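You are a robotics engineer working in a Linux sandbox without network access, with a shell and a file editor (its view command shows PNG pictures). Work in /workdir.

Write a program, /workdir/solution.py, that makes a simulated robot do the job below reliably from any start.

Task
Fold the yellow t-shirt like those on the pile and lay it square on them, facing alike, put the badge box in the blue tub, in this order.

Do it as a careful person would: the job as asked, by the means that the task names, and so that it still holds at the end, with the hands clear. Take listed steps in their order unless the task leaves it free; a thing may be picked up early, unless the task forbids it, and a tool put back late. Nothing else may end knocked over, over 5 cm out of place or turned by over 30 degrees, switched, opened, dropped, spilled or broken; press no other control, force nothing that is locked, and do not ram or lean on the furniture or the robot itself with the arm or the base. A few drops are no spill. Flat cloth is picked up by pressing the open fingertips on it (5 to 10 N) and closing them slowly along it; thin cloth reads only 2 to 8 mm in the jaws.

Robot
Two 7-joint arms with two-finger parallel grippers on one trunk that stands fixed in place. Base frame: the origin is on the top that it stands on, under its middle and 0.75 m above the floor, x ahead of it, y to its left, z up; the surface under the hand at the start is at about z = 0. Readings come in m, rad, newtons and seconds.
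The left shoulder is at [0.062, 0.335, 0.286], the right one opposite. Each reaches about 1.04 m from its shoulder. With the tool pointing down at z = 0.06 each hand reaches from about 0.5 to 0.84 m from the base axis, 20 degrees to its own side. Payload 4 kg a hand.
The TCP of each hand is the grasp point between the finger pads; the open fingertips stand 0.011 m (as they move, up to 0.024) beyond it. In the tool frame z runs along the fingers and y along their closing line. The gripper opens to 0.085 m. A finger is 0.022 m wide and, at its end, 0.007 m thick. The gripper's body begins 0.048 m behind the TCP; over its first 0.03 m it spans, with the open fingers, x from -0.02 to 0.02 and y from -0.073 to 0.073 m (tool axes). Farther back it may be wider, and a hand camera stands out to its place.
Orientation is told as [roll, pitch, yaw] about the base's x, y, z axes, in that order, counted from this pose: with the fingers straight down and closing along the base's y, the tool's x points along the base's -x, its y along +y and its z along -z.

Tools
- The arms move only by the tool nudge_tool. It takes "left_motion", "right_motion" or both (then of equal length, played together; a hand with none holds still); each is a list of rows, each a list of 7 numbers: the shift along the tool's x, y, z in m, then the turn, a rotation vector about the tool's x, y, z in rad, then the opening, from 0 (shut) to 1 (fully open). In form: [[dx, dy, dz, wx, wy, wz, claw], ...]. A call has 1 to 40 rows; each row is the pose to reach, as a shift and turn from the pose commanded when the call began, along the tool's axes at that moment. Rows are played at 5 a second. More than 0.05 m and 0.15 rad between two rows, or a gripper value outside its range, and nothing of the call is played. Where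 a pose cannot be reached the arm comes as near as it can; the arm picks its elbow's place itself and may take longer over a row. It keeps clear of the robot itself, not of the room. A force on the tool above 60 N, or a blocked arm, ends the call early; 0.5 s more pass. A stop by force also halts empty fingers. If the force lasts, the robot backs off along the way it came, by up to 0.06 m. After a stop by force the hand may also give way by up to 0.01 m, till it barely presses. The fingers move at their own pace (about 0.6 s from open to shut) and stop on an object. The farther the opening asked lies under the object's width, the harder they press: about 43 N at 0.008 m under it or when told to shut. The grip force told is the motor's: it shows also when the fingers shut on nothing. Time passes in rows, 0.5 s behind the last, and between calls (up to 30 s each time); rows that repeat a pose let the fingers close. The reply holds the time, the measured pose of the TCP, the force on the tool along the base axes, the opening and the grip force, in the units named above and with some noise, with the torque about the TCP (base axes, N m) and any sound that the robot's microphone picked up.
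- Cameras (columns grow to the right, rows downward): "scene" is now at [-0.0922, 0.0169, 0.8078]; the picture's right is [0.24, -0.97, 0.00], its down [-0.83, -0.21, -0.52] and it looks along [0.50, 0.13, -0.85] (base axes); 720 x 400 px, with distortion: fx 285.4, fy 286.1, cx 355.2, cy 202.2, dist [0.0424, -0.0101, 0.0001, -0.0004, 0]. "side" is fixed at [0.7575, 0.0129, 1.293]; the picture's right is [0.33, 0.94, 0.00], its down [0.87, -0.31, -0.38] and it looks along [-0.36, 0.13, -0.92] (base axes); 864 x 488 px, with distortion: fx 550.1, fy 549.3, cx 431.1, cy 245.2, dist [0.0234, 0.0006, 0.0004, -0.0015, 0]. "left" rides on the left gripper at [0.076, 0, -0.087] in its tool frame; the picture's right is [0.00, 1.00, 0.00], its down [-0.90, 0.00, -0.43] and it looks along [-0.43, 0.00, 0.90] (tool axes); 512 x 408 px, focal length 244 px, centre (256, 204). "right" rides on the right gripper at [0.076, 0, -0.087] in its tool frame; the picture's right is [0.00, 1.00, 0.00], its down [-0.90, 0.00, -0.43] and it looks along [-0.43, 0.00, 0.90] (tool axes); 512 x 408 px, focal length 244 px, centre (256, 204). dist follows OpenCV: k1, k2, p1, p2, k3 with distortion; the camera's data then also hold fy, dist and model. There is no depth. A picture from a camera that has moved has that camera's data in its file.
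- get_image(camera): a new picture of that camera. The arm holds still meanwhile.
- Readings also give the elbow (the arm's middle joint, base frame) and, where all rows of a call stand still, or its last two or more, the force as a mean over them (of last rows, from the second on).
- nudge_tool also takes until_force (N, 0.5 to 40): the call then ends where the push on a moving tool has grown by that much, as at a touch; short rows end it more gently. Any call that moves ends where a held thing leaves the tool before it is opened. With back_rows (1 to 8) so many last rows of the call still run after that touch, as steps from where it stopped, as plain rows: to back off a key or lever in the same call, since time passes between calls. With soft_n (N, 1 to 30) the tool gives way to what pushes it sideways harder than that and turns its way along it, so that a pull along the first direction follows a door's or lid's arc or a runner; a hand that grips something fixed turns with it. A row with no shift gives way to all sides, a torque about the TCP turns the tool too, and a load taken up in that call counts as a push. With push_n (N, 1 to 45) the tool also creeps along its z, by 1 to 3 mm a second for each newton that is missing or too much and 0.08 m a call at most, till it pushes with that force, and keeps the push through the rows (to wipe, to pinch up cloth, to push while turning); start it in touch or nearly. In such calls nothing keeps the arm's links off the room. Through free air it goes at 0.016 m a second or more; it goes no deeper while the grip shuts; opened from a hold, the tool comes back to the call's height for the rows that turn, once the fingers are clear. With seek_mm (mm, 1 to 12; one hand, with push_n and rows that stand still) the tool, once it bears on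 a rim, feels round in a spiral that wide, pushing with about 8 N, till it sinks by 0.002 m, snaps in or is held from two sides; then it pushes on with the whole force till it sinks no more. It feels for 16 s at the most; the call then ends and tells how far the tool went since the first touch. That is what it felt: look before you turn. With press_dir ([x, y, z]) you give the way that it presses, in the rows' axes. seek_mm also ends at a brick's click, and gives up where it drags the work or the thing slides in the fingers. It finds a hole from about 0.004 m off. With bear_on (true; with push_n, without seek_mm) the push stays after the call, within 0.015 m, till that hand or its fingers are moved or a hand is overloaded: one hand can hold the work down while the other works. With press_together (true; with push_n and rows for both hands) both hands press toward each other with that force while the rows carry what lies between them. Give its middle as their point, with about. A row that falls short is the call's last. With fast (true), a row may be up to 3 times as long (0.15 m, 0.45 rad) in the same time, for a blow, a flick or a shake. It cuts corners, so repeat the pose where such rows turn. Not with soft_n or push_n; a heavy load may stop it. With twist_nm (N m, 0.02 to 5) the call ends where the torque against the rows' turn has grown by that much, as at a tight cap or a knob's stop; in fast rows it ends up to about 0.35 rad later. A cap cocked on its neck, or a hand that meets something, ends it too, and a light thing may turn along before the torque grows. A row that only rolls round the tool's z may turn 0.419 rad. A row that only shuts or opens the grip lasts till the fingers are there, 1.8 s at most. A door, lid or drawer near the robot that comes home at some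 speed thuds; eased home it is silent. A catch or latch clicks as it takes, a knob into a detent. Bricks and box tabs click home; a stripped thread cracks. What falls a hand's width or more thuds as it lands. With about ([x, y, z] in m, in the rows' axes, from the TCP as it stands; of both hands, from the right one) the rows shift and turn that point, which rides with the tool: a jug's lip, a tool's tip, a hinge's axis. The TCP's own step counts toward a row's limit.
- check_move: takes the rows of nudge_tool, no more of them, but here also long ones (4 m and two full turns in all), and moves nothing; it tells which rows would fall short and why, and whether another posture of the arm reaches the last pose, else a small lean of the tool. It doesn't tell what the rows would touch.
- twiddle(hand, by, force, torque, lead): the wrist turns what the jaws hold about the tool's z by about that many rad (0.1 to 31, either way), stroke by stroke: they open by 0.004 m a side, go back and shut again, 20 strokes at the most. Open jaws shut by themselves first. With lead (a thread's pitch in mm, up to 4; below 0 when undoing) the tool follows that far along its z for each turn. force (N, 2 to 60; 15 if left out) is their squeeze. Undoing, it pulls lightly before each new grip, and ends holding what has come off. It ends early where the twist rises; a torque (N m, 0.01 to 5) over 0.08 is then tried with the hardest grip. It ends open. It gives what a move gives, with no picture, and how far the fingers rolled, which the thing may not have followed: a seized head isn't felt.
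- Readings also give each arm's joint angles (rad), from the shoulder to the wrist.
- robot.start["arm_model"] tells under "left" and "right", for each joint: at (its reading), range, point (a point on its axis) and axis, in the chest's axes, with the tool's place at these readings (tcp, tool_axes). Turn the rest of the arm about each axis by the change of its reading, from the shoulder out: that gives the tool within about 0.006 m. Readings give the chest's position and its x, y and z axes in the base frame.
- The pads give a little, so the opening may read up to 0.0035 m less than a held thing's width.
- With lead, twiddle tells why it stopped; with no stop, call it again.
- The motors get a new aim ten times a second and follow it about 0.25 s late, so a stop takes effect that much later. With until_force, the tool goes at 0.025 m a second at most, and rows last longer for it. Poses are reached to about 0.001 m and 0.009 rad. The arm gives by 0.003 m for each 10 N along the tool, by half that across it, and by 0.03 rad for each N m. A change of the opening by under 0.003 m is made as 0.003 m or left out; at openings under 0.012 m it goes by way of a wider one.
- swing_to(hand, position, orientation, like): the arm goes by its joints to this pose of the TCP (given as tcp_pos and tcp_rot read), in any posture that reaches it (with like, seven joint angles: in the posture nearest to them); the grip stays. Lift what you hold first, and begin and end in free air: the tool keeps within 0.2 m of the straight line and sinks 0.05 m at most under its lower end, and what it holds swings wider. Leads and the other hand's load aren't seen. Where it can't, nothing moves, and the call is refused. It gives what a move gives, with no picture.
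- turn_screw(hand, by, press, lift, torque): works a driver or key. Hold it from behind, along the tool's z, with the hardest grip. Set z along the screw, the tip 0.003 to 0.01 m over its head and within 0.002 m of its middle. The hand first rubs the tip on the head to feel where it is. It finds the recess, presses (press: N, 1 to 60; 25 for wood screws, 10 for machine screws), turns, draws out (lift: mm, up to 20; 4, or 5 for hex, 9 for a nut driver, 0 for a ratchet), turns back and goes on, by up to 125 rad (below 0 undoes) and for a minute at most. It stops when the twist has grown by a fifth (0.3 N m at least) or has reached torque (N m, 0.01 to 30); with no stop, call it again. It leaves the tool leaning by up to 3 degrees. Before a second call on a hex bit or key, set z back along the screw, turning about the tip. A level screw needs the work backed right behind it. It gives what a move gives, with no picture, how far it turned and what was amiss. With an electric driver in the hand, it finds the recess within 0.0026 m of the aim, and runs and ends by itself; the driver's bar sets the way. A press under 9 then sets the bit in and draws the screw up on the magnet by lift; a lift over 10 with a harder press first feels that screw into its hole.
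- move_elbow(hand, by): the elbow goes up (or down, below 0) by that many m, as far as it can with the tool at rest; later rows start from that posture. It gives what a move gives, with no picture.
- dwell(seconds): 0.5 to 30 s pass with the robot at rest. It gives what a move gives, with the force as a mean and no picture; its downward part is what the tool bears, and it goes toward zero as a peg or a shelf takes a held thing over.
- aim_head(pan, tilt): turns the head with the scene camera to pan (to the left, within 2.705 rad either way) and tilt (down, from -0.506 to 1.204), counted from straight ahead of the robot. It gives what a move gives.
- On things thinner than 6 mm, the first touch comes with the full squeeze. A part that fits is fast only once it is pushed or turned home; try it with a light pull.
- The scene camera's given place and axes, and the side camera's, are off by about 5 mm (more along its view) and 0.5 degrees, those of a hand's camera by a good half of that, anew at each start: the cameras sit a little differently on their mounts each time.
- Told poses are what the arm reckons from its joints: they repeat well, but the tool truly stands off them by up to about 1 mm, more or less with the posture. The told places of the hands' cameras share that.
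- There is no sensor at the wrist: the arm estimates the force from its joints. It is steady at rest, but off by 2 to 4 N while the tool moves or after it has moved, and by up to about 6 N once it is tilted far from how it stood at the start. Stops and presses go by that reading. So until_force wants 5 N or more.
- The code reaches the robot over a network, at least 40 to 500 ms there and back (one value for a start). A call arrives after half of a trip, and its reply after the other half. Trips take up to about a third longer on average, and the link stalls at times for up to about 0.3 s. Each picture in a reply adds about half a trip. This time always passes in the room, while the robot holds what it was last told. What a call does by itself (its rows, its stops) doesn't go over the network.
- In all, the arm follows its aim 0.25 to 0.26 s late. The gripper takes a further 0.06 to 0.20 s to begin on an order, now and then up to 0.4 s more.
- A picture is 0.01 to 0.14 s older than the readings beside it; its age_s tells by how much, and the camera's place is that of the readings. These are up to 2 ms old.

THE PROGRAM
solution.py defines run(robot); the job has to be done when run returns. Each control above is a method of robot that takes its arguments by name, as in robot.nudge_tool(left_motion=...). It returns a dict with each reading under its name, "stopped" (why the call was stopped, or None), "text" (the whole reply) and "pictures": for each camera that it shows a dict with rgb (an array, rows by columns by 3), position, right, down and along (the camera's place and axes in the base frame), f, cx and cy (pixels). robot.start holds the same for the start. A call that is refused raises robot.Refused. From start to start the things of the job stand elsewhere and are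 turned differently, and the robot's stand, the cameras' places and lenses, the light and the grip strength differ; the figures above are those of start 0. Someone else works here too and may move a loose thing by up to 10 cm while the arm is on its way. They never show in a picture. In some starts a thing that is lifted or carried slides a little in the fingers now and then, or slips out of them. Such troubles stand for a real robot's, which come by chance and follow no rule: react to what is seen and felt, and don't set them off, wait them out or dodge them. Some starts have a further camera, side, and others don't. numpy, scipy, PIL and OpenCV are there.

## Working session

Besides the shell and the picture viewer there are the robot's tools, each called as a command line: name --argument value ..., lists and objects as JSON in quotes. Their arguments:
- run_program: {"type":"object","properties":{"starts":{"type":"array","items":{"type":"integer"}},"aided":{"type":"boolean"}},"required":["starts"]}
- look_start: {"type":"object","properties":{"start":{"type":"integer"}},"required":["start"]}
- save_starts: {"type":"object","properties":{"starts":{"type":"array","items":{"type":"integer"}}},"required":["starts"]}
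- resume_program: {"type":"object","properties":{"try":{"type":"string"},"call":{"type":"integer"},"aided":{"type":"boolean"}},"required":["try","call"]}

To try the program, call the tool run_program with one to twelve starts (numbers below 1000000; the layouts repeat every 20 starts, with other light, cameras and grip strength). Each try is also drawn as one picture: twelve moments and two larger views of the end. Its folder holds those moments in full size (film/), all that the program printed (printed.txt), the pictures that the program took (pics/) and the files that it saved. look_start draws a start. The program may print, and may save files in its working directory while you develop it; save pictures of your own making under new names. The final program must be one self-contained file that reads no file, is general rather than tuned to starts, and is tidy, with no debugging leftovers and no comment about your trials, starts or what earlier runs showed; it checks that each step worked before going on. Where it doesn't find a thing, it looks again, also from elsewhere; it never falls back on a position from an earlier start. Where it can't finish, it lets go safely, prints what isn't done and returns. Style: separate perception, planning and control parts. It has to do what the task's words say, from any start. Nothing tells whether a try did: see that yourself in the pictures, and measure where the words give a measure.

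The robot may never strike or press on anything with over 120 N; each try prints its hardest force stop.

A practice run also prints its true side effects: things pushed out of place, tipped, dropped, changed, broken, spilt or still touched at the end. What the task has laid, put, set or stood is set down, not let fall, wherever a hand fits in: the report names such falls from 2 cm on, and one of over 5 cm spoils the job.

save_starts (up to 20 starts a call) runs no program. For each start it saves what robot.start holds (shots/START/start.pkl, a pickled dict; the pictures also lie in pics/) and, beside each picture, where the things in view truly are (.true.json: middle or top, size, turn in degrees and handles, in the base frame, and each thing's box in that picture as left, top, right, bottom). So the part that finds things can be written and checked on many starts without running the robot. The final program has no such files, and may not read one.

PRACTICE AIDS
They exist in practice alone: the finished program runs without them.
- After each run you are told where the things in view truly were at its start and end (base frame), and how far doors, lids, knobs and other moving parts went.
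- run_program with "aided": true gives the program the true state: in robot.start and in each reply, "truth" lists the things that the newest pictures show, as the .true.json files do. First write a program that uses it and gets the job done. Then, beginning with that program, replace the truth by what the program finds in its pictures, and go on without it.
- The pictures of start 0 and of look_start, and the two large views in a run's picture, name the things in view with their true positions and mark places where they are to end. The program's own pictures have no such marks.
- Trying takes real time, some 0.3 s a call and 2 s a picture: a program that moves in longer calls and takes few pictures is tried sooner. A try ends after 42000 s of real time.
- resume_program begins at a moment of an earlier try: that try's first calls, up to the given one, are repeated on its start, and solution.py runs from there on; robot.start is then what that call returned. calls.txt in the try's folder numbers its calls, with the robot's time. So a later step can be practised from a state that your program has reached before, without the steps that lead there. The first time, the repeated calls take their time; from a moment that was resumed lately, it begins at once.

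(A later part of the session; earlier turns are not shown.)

```bash
cd /workdir; ls; wc -l src/*.py; cat build.sh; ls dev keep old runs
```

```text
__pycache__
build.sh
dev
keep
old
pics
runs
shots
sim
solution.py
src
start0
  140 src/a_head.py
  406 src/b_perception.py
  235 src/c_planning.py
  205 src/d_control.py
  214 src/e_desk.py
  334 src/f_shirt.py
 1534 total
#!/bin/bash
# build.sh            -> final solution.py
# build.sh MIN file   -> dev build with watchdog
cd /workdir
if [ $# -eq 0 ]; then cat src/?_*.py > solution.py
else m=$1; shift; { cat src/?_*.py; echo; echo "DEADLINE = $(( $(date +%s) + m*60 ))"; cat dev/tail.py "$@"; } > solution.py; fi
python3 -m py_compile solution.py && echo built $(date) $(wc -l < solution.py)
dev:
an1.py
an10.py
an11.py
an12.py
an13.py
an14.py
an15.py
an16.py
an17.py
an2.py
an3.py
an4.py
an5.py
an6.py
an7.py
an8.py
an9.py
b1.py
b2.py
b3.py
base.py
c1.py
col.py
d1.py
d2.py
d3.py
e2.py
e3.py
flap.py
geo.py
hm.py
kin.py
m1.py
m_left0.png
m_left1.png
m_scene0.png
m_scene1.png
m_side0.png
m_side1.png
mk.sh
mock.py
mont.py
ortho.py
p1.py
p2.py
p3.py
per.py
pick.py
q1.py
q2.py
q3.py
q4.py
q5.py
q6.py
q7.py
real.py
st1.py
st2.py
st3.py
st4.py
st5.py
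st6.py
t1.py
tail.py
tr.py
trace.py
v.png
v2.png
v2.py
v3.py

keep:
014_start5
014_start6
014_start7
014_start8
014_start9
015_start0
015_start1
015_start11
015_start2
015_start3
015_start4
016_start10
016_start12
016_start13
016_start14
016_start15
016_start16
016_start17
016_start5
016_start6
016_start7
016_start8
016_start9

old:
v10
v11
v12
v13
v14
v6
v7
v8
v9

runs:
003_start0
004_start0
004_start1
004_start10
004_start11
004_start2
004_start3
004_start4
004_start5
004_start6
004_start7
004_start8
004_start9
005_start0
005_start1
005_start2
005_start3
006_start0
006_start1
006_start10
006_start11
006_start2
006_start3
006_start4
006_start5
006_start6
006_start7
006_start8
006_start9
007_start0
007_start1
007_start2
008_start0
008_start1
008_start2
008_start4
008_start7
009_start0
010_start1
010_start2
011_start0
011_start1
011_start2
012_start12
012_start13
012_start14
012_start15
012_start16
013_start17
013_start18
013_start19
013_start2
013_start3
014_start5
014_start6
014_start7
014_start8
014_start9
015_start0
015_start1
015_start11
015_start2
015_start3
015_start4
016_start10
016_start12
016_start13
016_start14
016_start15
016_start16
016_start17
016_start5
016_start6
016_start7
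016_start8
016_start9
```

```bash
cd /workdir; cat src/a_head.py src/b_perception.py
```

```text
"""Fold the yellow t-shirt onto the pile, then put the badge box in the blue tub.

The shirt is lifted and regripped by its lowest point until it hangs from two opposite corners. It
is laid out flat with the print up, and its lower half is folded under. Then it is pinched along one
side fold and let down on the pile in a zigzag, which tucks both sides under. The basket, the pile's
board and the box's tray are slid aside as far as the work needs, and slid back afterwards.

Lengths are in m and angles in degrees, in the base frame, unless said otherwise.
"""
from itertools import combinations

import cv2
import numpy as np
from scipy import ndimage
from scipy.optimize import least_squares, minimize
from scipy.spatial.transform import Rotation

# ================================================================ what is known beforehand

HANDS = ('left', 'right')
OTHER = {'left': 'right', 'right': 'left'}
SIDE = {'left': 1, 'right': -1}
SHOULDER = {hand: np.array([0.06, 0.33 * SIDE[hand], 0.286]) for hand in HANDS}
HEAD = np.array([-0.16, 0.0, 0.875])
FINGERS_DOWN = np.diag([-1.0, 1.0, -1.0])
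OPEN = 0.085
FINGER_WIDTH = 0.022
TIP = 0.024                     # shut fingertips beyond the TCP
CAMERA = np.array([0.076, 0.0, -0.111])     # a hand's camera in the tool's axes, from the fingertips
SIGHT = np.array([-0.2, 0.0, 1.0])          # the middle of what it sees past the fingers
UPPER_ARM, FOREARM, WRIST_TO_TIP = 0.421, 0.314, 0.334
WRIST_REACH = (0.30, 0.705)     # easy distances from shoulder to wrist
WRIST_BEND, WRIST_ROLL = 103.0, 150.0
ROW_TIME = 0.2

TABLE = np.array([[0.0, -0.44], [0.74, 0.92]])      # nearest right and farthest left corner
BASKET = (0.31, 0.24, 0.06)
BOARD = (0.39, 0.32, 0.006)     # under the pile
BOX = (0.075, 0.05, 0.03)
TRAY = (0.105, 0.085, 0.009)
TUB = (0.15, 0.11, 0.035)
FLOOR_THICKNESS = 0.004         # of the tray and the tub

# Points of the flat shirt are (u, v): u from the middle outward, v from the neck downward.
TOP_EDGE = np.array([(0.0, 0.02), (0.04, 0.016), (0.077, 0.001), (0.092, 0.013), (0.212, 0.063), (0.374, 0.17)])
HALF_SPAN, HALF_WIDTH, SHIRT_LENGTH = 0.374, 0.235, 0.68
PRINT_ZONE = np.array([[-0.1, 0.11], [0.1, 0.3]])


class Trouble(Exception):
    """A step did not work out."""


def persist(step, recover, tries=3):
    """Do a step; after trouble, recover and try it again."""
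    for tries_left in reversed(range(tries)):
        try:
            return step()
        except Trouble as trouble:
            recover()
            if not tries_left:
                raise
            print(f'Trying again: {trouble}.')


# ================================================================ geometry

def norm(vector):
    return float(np.linalg.norm(vector))


def unit(vector):
    return np.asarray(vector, float) / (norm(vector) + 1e-12)


def heading(vector):
    return float(np.degrees(np.arctan2(vector[1], vector[0])))


def direction(angle):
    return np.array([np.cos(np.radians(angle)), np.sin(np.radians(angle))])


def wrap(angle, period=360.0):
    return (angle + period / 2) % period - period / 2


def at_height(points, z):
    points = np.asarray(points, float)[..., :2]
    return np.concatenate([points, np.full(points.shape[:-1] + (1,), float(z))], -1)


def grid(low, high, cell):
    """Points of a plane, indexed by their first and then their second coordinate."""
    return np.stack(np.meshgrid(*(np.arange(a, b, cell) for a, b in zip(low, high)), indexing='ij'), -1)


class Place:
    """A flat thing's own axes on the table: the first points to `angle`, the second to its left."""

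    def __init__(self, x, y, angle):
        self.origin = np.array([x, y], float)
        self.angle = float(angle)
        self.axes = np.array([direction(angle), direction(angle + 90)])

    def world(self, points):
        return self.origin + np.asarray(points, float) @ self.axes

    def local(self, points):
        return (np.asarray(points, float)[..., :2] - self.origin) @ self.axes.T


class Block(Place):
    """An upright box-shaped thing."""

    def __init__(self, x, y, angle, size, foot=0.0):
        super().__init__(x, y, angle)
        self.size = np.array(size, float)
        self.foot, self.top = foot, foot + size[2]

    def corners(self, margin=0.0):
        return self.world(np.array([(1, 1), (-1, 1), (-1, -1), (1, -1)]) * (self.size[:2] / 2 + margin))

    def vertices(self):
        return np.vstack([at_height(self.corners(), z) for z in (self.foot, self.top)])

    def covers(self, points, margin=0.0):
        return (abs(self.local(points)) < self.size[:2] / 2 + margin).all(-1)


def collar_place(pile):
    """The (u, v) axes of the pile's topmost shirt."""
    return Place(*pile.world((-pile.size[0] / 2, 0)), pile.angle - 90)


def top_edge(u):
    """The points of the shirt's neckline and shoulders at some u."""
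    return np.stack([u, np.interp(np.abs(u), *TOP_EDGE.T)], -1)


# ================================================================ perception

CELL = 0.002
EDGE_DROP = 0.014               # the rounded edges of a folded shirt lie this far under its top


def yellowness(rgb):
    r, g, b = np.moveaxis(rgb, -1, 0)
    return (np.minimum(r, g) - b) / (np.maximum(r, g) + 10) * (g < 1.1 * r)


def is_yellow(rgb):
    return yellowness(rgb) > 0.3


def inkiness(rgb):
    """From 0 on plain yellow cloth to 1 on its print."""
    yellow = yellowness(rgb)
    return np.clip(1.3 - 1.5 * yellow / np.median(yellow[yellow > 0.3]), 0, 1) if (yellow > 0.3).any() else 0 * yellow


def is_red(rgb):
    r, g, b = np.moveaxis(rgb, -1, 0)
    return (r > 1.7 * g + 8) & (r > 1.6 * b + 8) & (g - b < 0.3 * (r - b))


def is_blue(rgb):
    r, g, b = np.moveaxis(rgb, -1, 0)
    return (b > 1.6 * r + 5) & (b > 1.15 * g)


def largest_patch(mask, least=1):
    """The largest connected patch of a mask; empty if it has fewer than `least` cells."""
    labels, count = ndimage.label(mask)
    sizes = np.bincount(labels.ravel(), minlength=2)[1:]
    return labels == (1 + sizes.argmax() if count and sizes.max() >= least else -1)


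class View:
    """A picture with its camera. `clear` tells the pixels that no limb hides.

    For a camera on a hand, `gap` is the opening of that hand's fingers.
    """

    def __init__(self, picture, limbs, gap=None):
        self.on_hand = gap is not None
        self.rgb = cv2.GaussianBlur(np.asarray(picture['rgb'], np.float32), (0, 0), 0.7)
        self.position = np.array(picture['position'], float)
        self.axes = np.array([picture['right'], picture['down'], picture['along']], float)
        self.focal = np.array([picture['f'], picture.get('fy', picture['f'])], float)
        self.centre = np.array([picture['cx'], picture['cy']], float)
        self.distortion = np.array(picture.get('dist', np.zeros(5)), float)
        height, width = self.rgb.shape[:2]
        pixels = np.dstack(np.meshgrid(np.arange(1.5, width, 4), np.arange(1.5, height, 4)))
        flat = cv2.undistortPoints(((pixels - self.centre) / self.focal).reshape(-1, 1, 2), np.eye(3), self.distortion)
        across, down = np.moveaxis(flat.reshape(pixels.shape), -1, 0)
        rays = np.dstack([across, down, np.ones_like(down)]) @ self.axes
        rays /= np.linalg.norm(rays, axis=-1, keepdims=True)
        hidden = np.zeros(down.shape, bool)
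        if self.on_hand:
            hidden = (down > 0.115) & ((abs(across) > 3.6 * gap - 0.03) | (down > 0.5))
        for a, b, radius in limbs:
            for offset in np.linspace(a, b, 12) - self.position:
                hidden |= rays @ offset > np.sqrt(max(offset @ offset - radius ** 2, 0))
        self.clear = cv2.resize(np.uint8(~hidden), (width, height), interpolation=cv2.INTER_NEAREST)

    def project(self, points):
        local = (np.asarray(points, float) - self.position) @ self.axes.T
        x, y = np.moveaxis(np.clip(local[..., :2] / np.maximum(local[..., 2:], 1e-6), -20, 20), -1, 0)
        k1, k2, p1, p2, k3 = self.distortion
        square = np.minimum(x * x + y * y, 3.5)
        gain = 1 + square * (k1 + square * (k2 + square * k3))
        return np.stack([x * gain + 2 * p1 * x * y + p2 * (square + 2 * x * x),
                         y * gain + 2 * p2 * x * y + p1 * (square + 2 * y * y)], -1) * self.focal + self.centre

    def sample(self, points, image=None):
        """The picture's colours, or another image's values, at a two-dimensional array of points."""
        pixels = self.project(points).astype(np.float32)
        return cv2.remap(self.rgb if image is None else image, pixels, None, cv2.INTER_LINEAR)

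    def sees(self, points):
        return self.sample(points, self.clear.astype(np.float32)) > 0.99

    def without(self, block):
        """The picture with a block blacked out."""
        corners = block.corners(0.012)
        rim = np.linspace(corners, np.roll(corners, 1, 0), 20).reshape(-1, 2)
        points = np.vstack([at_height(rim, z) for z in (block.foot, block.top + 0.012)])
        points = points[(points - self.position) @ self.axes[2] > 0.05]
        if len(points) < 3:
            return self.rgb
        hull = cv2.convexHull(np.rint(self.project(points)).astype(np.int32))
        return cv2.fillPoly(self.rgb.copy(), [hull], (0, 0, 0))


# ---------------------------------------------------------------- rigid things

def find_block(view, colour, size, foot, zone):
    """Fit a block's silhouette to the largest patch of a colour within a zone of the table, or None."""
    points = grid(*zone, CELL)
    tops = at_height(points, foot + size[2])
    coloured = colour(view.sample(tops)) & view.sees(tops)
    closed = ndimage.binary_fill_holes(ndimage.binary_closing(np.pad(coloured, 6), iterations=5))[6:-6, 6:-6]
    patch = largest_patch(ndimage.binary_opening(closed, iterations=5), 0.3 * size[0] * size[1] / CELL ** 2)
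    if not patch.any():
        return None
    patch = ndimage.binary_dilation(patch, iterations=3) & coloured
    hull = cv2.convexHull(points[patch].astype(np.float32))[:, 0]
    normals = direction(np.arange(0, 360, 5)).T
    extents = (hull @ normals.T).max(0) + CELL / 2

    def misfit(p):
        rays = Block(*p[:3], size, foot).vertices() - view.position
        seen = view.position[:2] + rays[:, :2] * (foot + size[2] - view.position[2]) / rays[:, 2:]
        return (seen @ normals.T).max(0) - p[3] - extents     # p[3] allows for blur and round corners

    best = min((least_squares(misfit, [*hull.mean(0), angle, 0], loss='soft_l1', f_scale=0.002, x_scale='jac')
                for angle in (-60, 0, 60)), key=lambda result: result.cost)
    found = Block(*best.x[:2], wrap(best.x[2], 180), size, foot)
    whole = view.sees(at_height(found.corners(0.004), found.top)[None]).all()
    return found if whole and np.median(abs(best.fun)) < 0.004 and abs(best.x[3]) < 0.09 * size[0] else None


def find_rim(view, size, near, reach, angles):
    """The rectangular rim near a point along which the picture gets darker inward, or None."""
    cell = 0.003 if size[0] > 0.2 else 0.0015
    extent = reach + norm(size[:2]) / 2 + 0.01
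    points = at_height(grid(near - extent, near + extent, cell), size[2])
    shade = np.log(view.sample(points).max(-1) + 10)
    slopes = [ndimage.gaussian_filter(shade, 1.0, order=order) for order in ((1, 0), (0, 1))]
    usable = ndimage.binary_erosion(view.sees(points), iterations=3) & ~ndimage.binary_dilation(
        is_red(view.sample(points)) | is_yellow(view.sample(points)), iterations=3)
    steps = np.arange(-reach, reach + 1e-9, cell)
    first = int(round((extent - reach) / cell))
    best = (0.0, None)
    for angle in angles:
        corners = Block(0, 0, angle, size).corners(-cell)
        scores = []
        for a, b in zip(corners, np.roll(corners, -1, 0)):
            outward = unit(a + b)
            slope = (slopes[0] * outward[0] + slopes[1] * outward[1]) * usable
            edge = np.maximum(slope / (abs(slope) + 0.06), -0.1)
            cells = np.rint(np.linspace(0.88 * a + 0.12 * b, 0.12 * a + 0.88 * b, 20) / cell).astype(int) + first
            scores.append(np.mean([edge[i:i + len(steps), j:j + len(steps)] for i, j in cells], 0))
        score = np.mean(scores, 0)
        i, j = np.unravel_index(score.argmax(), score.shape)
        if score[i, j] > best[0]:
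            best = (score[i, j], Block(near[0] + steps[i], near[1] + steps[j], angle, size))
    return best[1] if best[0] > 0.3 else None


def find_pile(view, zone, top):
    """The rectangle round the folded shirts, with its first axis from the collar to the fold, or None."""
    points = grid(*zone, CELL)
    edges = at_height(points, top - EDGE_DROP)
    yellow = ndimage.binary_opening(is_yellow(view.sample(edges)) & view.sees(edges), iterations=3)
    patch = ndimage.binary_fill_holes(largest_patch(yellow, 0.04 / CELL ** 2))
    if not patch.any():
        return None
    centre, sides, angle = cv2.minAreaRect(points[patch].astype(np.float32))
    pile = Block(*centre, angle + 90 * (sides[1] > sides[0]), (max(sides) + CELL, min(sides) + CELL, top))
    whole = view.sees(at_height(pile.corners(0.004), top - EDGE_DROP)[None]).all()
    marks = find_marks(view, pile)
    if not whole or marks is None or patch.sum() * CELL ** 2 < 0.8 * sides[0] * sides[1]:
        return None
    lettering, stripe = pile.local(marks)
    return Block(*centre, wrap(pile.angle + 180 * (stripe[0] < lettering[0])), pile.size)


def find_marks(view, pile):
    """The middles of the topmost print and of the red stripe under its lettering, or None."""
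    points = pile.world(grid(-0.36 * pile.size[:2], 0.36 * pile.size[:2], CELL))
    colours = view.sample(at_height(points, pile.top))
    ink = ndimage.binary_opening(~is_yellow(colours))
    stripe = largest_patch(colours[..., 0] > 1.9 * colours[..., 1], 10)
    return np.array([points[ink].mean(0), points[stripe].mean(0)]) if ink.any() and stripe.any() else None


def read_print(view, pile):
    """The ink on the pile's topmost shirt, over the cells of PRINT_ZONE."""
    return inkiness(view.sample(at_height(collar_place(pile).world(grid(*PRINT_ZONE, CELL)), pile.top)))


# ---------------------------------------------------------------- the hanging shirt

def hanging_cloth(view, grip, pile):
    """The points that look like cloth on the upright plane through a grip that faces the camera."""
    across = direction(heading(grip - view.position) + 90)
    plane = grid((-0.25, 0.04), (0.25, grip[2]), 0.003)
    points = np.dstack([grip[:2] + plane[..., :1] * across, plane[..., 1]])
    return points[largest_patch(ndimage.binary_opening(is_yellow(view.sample(points, view.without(pile)))), 60)]


def lowest_part(cloth, rise):
    """The middle of the lowest lobe of hanging cloth, `rise` above its end."""
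    end = cloth[cloth[:, 2] < cloth[:, 2].min() + 0.004].mean(0)
    off_level = abs(cloth[:, 2] - end[2] - rise)
    level = cloth[off_level < off_level.min() + 0.0035]
    apart = np.linalg.norm(level - end, axis=1)
    return level[apart < apart.min() + 0.012].mean(0)


def hanging_tip(level_view, head_view, grip, pile, rise, depth):
    """Where to grip the lowest lobe, `rise` above its end, or None.

    A level view gives the line to it and the head a stretch of that line. The point of this stretch
    is taken that is nearest to `depth` beyond the plumb line of the grip.
    """
    cloth = hanging_cloth(level_view, grip, pile)
    if not len(cloth):
        return None
    spot = lowest_part(cloth, rise)
    sight = unit(spot - level_view.position)
    depths = np.arange(-0.14, 0.14, 0.002)
    colours = head_view.without(pile)
    for slack in (0.0, 0.01, 0.025):
        hits = is_yellow(head_view.sample(spot + np.outer(depths, sight)[None] + (0, 0, slack), colours))
        stretch = depths[largest_patch(hits[0], 4)]
        if len(stretch):
            margin = min(0.024, np.ptp(stretch) / 2)
            return spot + sight * np.clip(depth, stretch[0] + margin, stretch[-1] - margin)
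    return None


# ---------------------------------------------------------------- the lying shirt

class Cloth:
    """The shirt as seen from above, each spot taken from the best view of it; `pile` is left out."""

    def __init__(self, views, pile, height=0.004):
        self.points = grid(*TABLE, CELL)
        points = at_height(self.points, height)
        colours = np.zeros(points.shape, np.float32)
        coarseness = np.full(points.shape[:2], np.inf)
        for view in views:
            distance = np.linalg.norm(points - view.position, axis=-1) * (1 if view.on_hand else 10)
            better = view.sees(points) & (distance < coarseness)
            colours[better] = view.sample(points, view.without(pile) if pile else None)[better]
            coarseness[better] = distance[better]
        self.seen = np.isfinite(coarseness)
        yellow = ndimage.binary_opening(is_yellow(colours), iterations=2)
        self.mask = ndimage.binary_fill_holes(largest_patch(yellow, 0.004 / CELL ** 2))
        self.area = self.mask.sum() * CELL ** 2
        bare = np.pad(self.seen & ~self.mask, 1)
        self.outside_by = CELL * (ndimage.distance_transform_edt(~self.mask)
                                  - ndimage.distance_transform_edt(~bare)[1:-1, 1:-1])
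        self.ink = np.float32(inkiness(colours) * (self.mask & self.seen & (self.outside_by < -0.01)))

    @staticmethod
    def _read(layer, points):
        cells = (np.atleast_2d(points) - TABLE[0]) / CELL
        return ndimage.map_coordinates(layer, np.moveaxis(cells, -1, 0), output=float, order=1, mode='nearest')

    def distance(self, points):
        """How far points lie outside the cloth; negative on it."""
        return self._read(self.outside_by, points)

    def shows_ink(self):
        return self.ink.sum() * CELL ** 2 > 0.001

    def thickest_spot(self):
        if not self.area:
            raise Trouble('the shirt is not to be seen')
        return self.points.reshape(-1, 2)[ndimage.distance_transform_edt(self.mask).argmax()]

    def edge(self, point, outward, reach=0.06):
        """Where the cloth ends on the way outward through a point."""
        line = point + np.outer(np.arange(reach, -reach, -0.001), outward)
        return line[np.argmax(np.r_[self.distance(line)[:-1] < 0, True])]

    def find_neck(self):
        """The shirt's place by the outline of its neck and shoulders, or None."""
        line = top_edge(np.linspace(-0.13, 0.13, 27))

        def misfits(origins, angle):
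            on, under = (origins[..., None, :] + Place(0, 0, angle).world(part - top_edge(0.0))
                         for part in (line, line[::3] + (0, 0.03)))
            return np.concatenate([self.distance(on), np.maximum(self.distance(under) + 0.015, 0),
                                   0.02 * (1 - self._read(self.seen.view(np.uint8), on))], -1)

        rim = self.points[self.mask & (self.outside_by > -1.5 * CELL)][::2]
        if not len(rim):
            return None
        angles = np.arange(0, 360, 5)
        costs = np.array([np.linalg.norm(misfits(rim, angle), axis=-1) for angle in angles])
        best = min((least_squares(lambda p: misfits(p[:2], p[2]), [*rim[costs[i].argmin()], angles[i]],
                                  x_scale=(1, 1, 500)) for i in costs.min(1).argsort()[:8]), key=lambda fit: fit.cost)
        fits = norm(best.fun) / np.sqrt(len(line)) < 0.0035
        return Place(*Place(*best.x).world(-top_edge(0.0)), wrap(best.x[2])) if fits else None

    def find_hem(self):
        """The shirt's place by its hem, which is the cloth's far end, or None."""
        points = self.points[self.mask]
        if not len(points):
            return None
        left, right = (points[(points @ direction(angle)).argmax()] for angle in (45, -45))
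        if not 0.8 < norm(right - left) / (2 * HALF_WIDTH) < 1.1:
            return None
        rough = Place(*(left + right) / 2, heading(right - left))
        left, right = (self.edge(rough.world((u, 0)), rough.axes[1], 0.04) for u in (-0.17, 0.17))
        hem = Place(*(left + right) / 2, heading(right - left))
        return Place(*hem.world((0, -SHIRT_LENGTH)), hem.angle) if abs(wrap(hem.angle + 90)) < 25 else None

    def find_print(self, ink):
        """The shirt's place by its print, whose ink is given, or None."""
        middle = PRINT_ZONE.mean(0)
        cells = grid(*PRINT_ZONE, CELL) - middle
        centred = np.float32(ink - ink.mean())

        def peak(angle):
            turn = cv2.getRotationMatrix2D(tuple((np.array(ink.shape[::-1]) - 1) / 2), float(angle), 1.0)
            scores = cv2.filter2D(self.ink, -1, cv2.warpAffine(centred, turn, ink.shape[::-1]))
            return scores.max(), *self.points.reshape(-1, 2)[scores.argmax()], angle

        def unlikeness(p):
            seen = self._read(self.ink, Place(*p).world(cells))
            return 1 - unit((seen - seen.mean()).ravel()) @ unit(centred.ravel())

        start = np.array(max(map(peak, range(0, 360, 8)))[1:])
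        best = minimize(unlikeness, start, method='Nelder-Mead',
                        options={'initial_simplex': start + np.vstack([np.zeros(3), np.diag([0.004, 0.004, 3])]),
                                 'xatol': 0.1, 'fatol': 1e-4})
        return Place(*Place(*best.x).world(-middle), wrap(best.x[2])) if best.fun < 0.5 else None


def fold_misfits(cloth, place, length):
    """By how much the cloth reaches beyond the line of the cross fold, on both sides of the chest."""
    return np.array([place.local(cloth.edge(place.world((u, length)), place.axes[1], 0.1))[1] - length
                     for u in (-0.12, 0.12)])


def is_halved(cloth, place, pile):
    """Whether the shirt lies with its collar and chest flat and its cross fold where the pile's shirts have theirs."""
    length = pile.size[0]
    neckline = place.world(top_edge(np.linspace(-0.13, 0.13, 27)))
    chest = place.world(grid((-0.15, 0.055), (0.15, length - 0.03), 0.01))
    misfits = fold_misfits(cloth, place, length)
    return (abs(misfits + 0.003).max() < 0.021 and np.ptp(misfits) < 0.022 and abs(wrap(place.angle)) < 25
            and abs(cloth.distance(neckline)).max() < 0.02 and (cloth.distance(chest) < 0).mean() > 0.98)


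# ---------------------------------------------------------------- the shirt on the pile

FOLDED_HEIGHT = 0.022           # of the fresh shirt above the pile
EDGE_UNSEEN = 0.006             # the part of a rounded edge that a relief misses
COLLAR_POINTS = 0.02            # how far these seem to stand out from a folded shirt's rectangle
EDGE_LIMIT = 0.024              # how far a neat shirt's place, edges and width may be off the pile's
STRAY_LIMIT = 0.015             # how far anything may stick out of it
TURN_LIMIT = 7.0
RISE_LIMITS = (0.045, 0.065)    # for its humps and for the loops of its corners


def likeness(views, points):
    """Up to 1 where several views show the same grain at these points, so that a surface is there."""
    grains = []
    for view in views:
        shade = np.log(view.sample(points).sum(-1) + 10)
        grain = cv2.GaussianBlur(shade, (0, 0), 0.6) - cv2.GaussianBlur(shade, (0, 0), 2)
        grains.append(grain / np.sqrt(cv2.GaussianBlur(grain ** 2, (0, 0), 2) + 1e-6))
    return cv2.GaussianBlur(np.mean([a * b for a, b in combinations(grains, 2)], 0), (0, 0), 3.5)


class Relief:
    """Where cloth lies on and round the pile and how far it rises above it, over the pile's (u, v)."""

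    def __init__(self, views, pile):
        self.length, self.width = pile.size[:2]
        cells = grid((-0.2, -0.05), (0.2, self.length + 0.06), CELL)
        self.u, self.v = np.moveaxis(cells, -1, 0)
        points = collar_place(pile).world(cells)
        levels = np.arange(0, pile.top + 0.08, CELL)
        scores = np.array([likeness(views, at_height(points, z)) for z in levels])
        heights = ndimage.median_filter(levels[scores.argmax(0)], 7)
        yellow = np.all([is_yellow(view.sample(np.dstack([points, heights]))) for view in views], 0)
        sure = ndimage.binary_opening(yellow & (scores.max(0) > 0.3), iterations=2)
        self.cloth = ndimage.binary_fill_holes(largest_patch(sure))
        self.rise = (heights - pile.top) * self.cloth

    def edges(self):
        """How far the topmost shirt reaches beyond each side of the pile and beyond its fold.

        A row for each of these edges holds the least, the middling and the greatest overhang along it.
        """
        raised = self.rise > 0.008
        rows = (self.v[0] > 0.08) & (self.v[0] < self.length - 0.04)
        columns = abs(self.u[:, 0]) < self.width / 2 - 0.04
        sides = [(side * self.u * raised).max(0)[rows] - self.width / 2 for side in (1, -1)]
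        fold = (self.v * raised).max(1)[columns] - self.length
        return np.array([np.percentile(edge, (2, 50, 98)) for edge in (*sides, fold)]) + EDGE_UNSEEN

    def strays(self):
        """How far any cloth reaches beyond each side of the pile, beyond its fold and beyond its collar's points."""
        beyond = (self.u - self.width / 2, -self.u - self.width / 2, self.v - self.length, -self.v - COLLAR_POINTS)
        return np.array([layer[self.cloth].max(initial=0) for layer in beyond]) + EDGE_UNSEEN


def lies_square(relief, place, pile):
    """Whether the shirt on the pile is smooth, has its print over the pile's and its edges along the pile's."""
    target, middle = collar_place(pile), PRINT_ZONE.mean(0)
    edges = relief.edges()
    centred = abs(target.local(place.world(middle)) - middle).max() < EDGE_LIMIT
    aligned = abs(wrap(place.angle - target.angle)) < TURN_LIMIT
    fitting = abs(edges).max() < EDGE_LIMIT and abs(edges[0, 1:] + edges[1, 1:]).max() < EDGE_LIMIT
    tucked_in = (relief.strays() - np.maximum(np.r_[edges[:, 1], 0], 0)).max() < STRAY_LIMIT
    smooth = (np.percentile(relief.rise, (95, 99.5)) < RISE_LIMITS).all()
    return centred and aligned and fitting and tucked_in and smooth
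```

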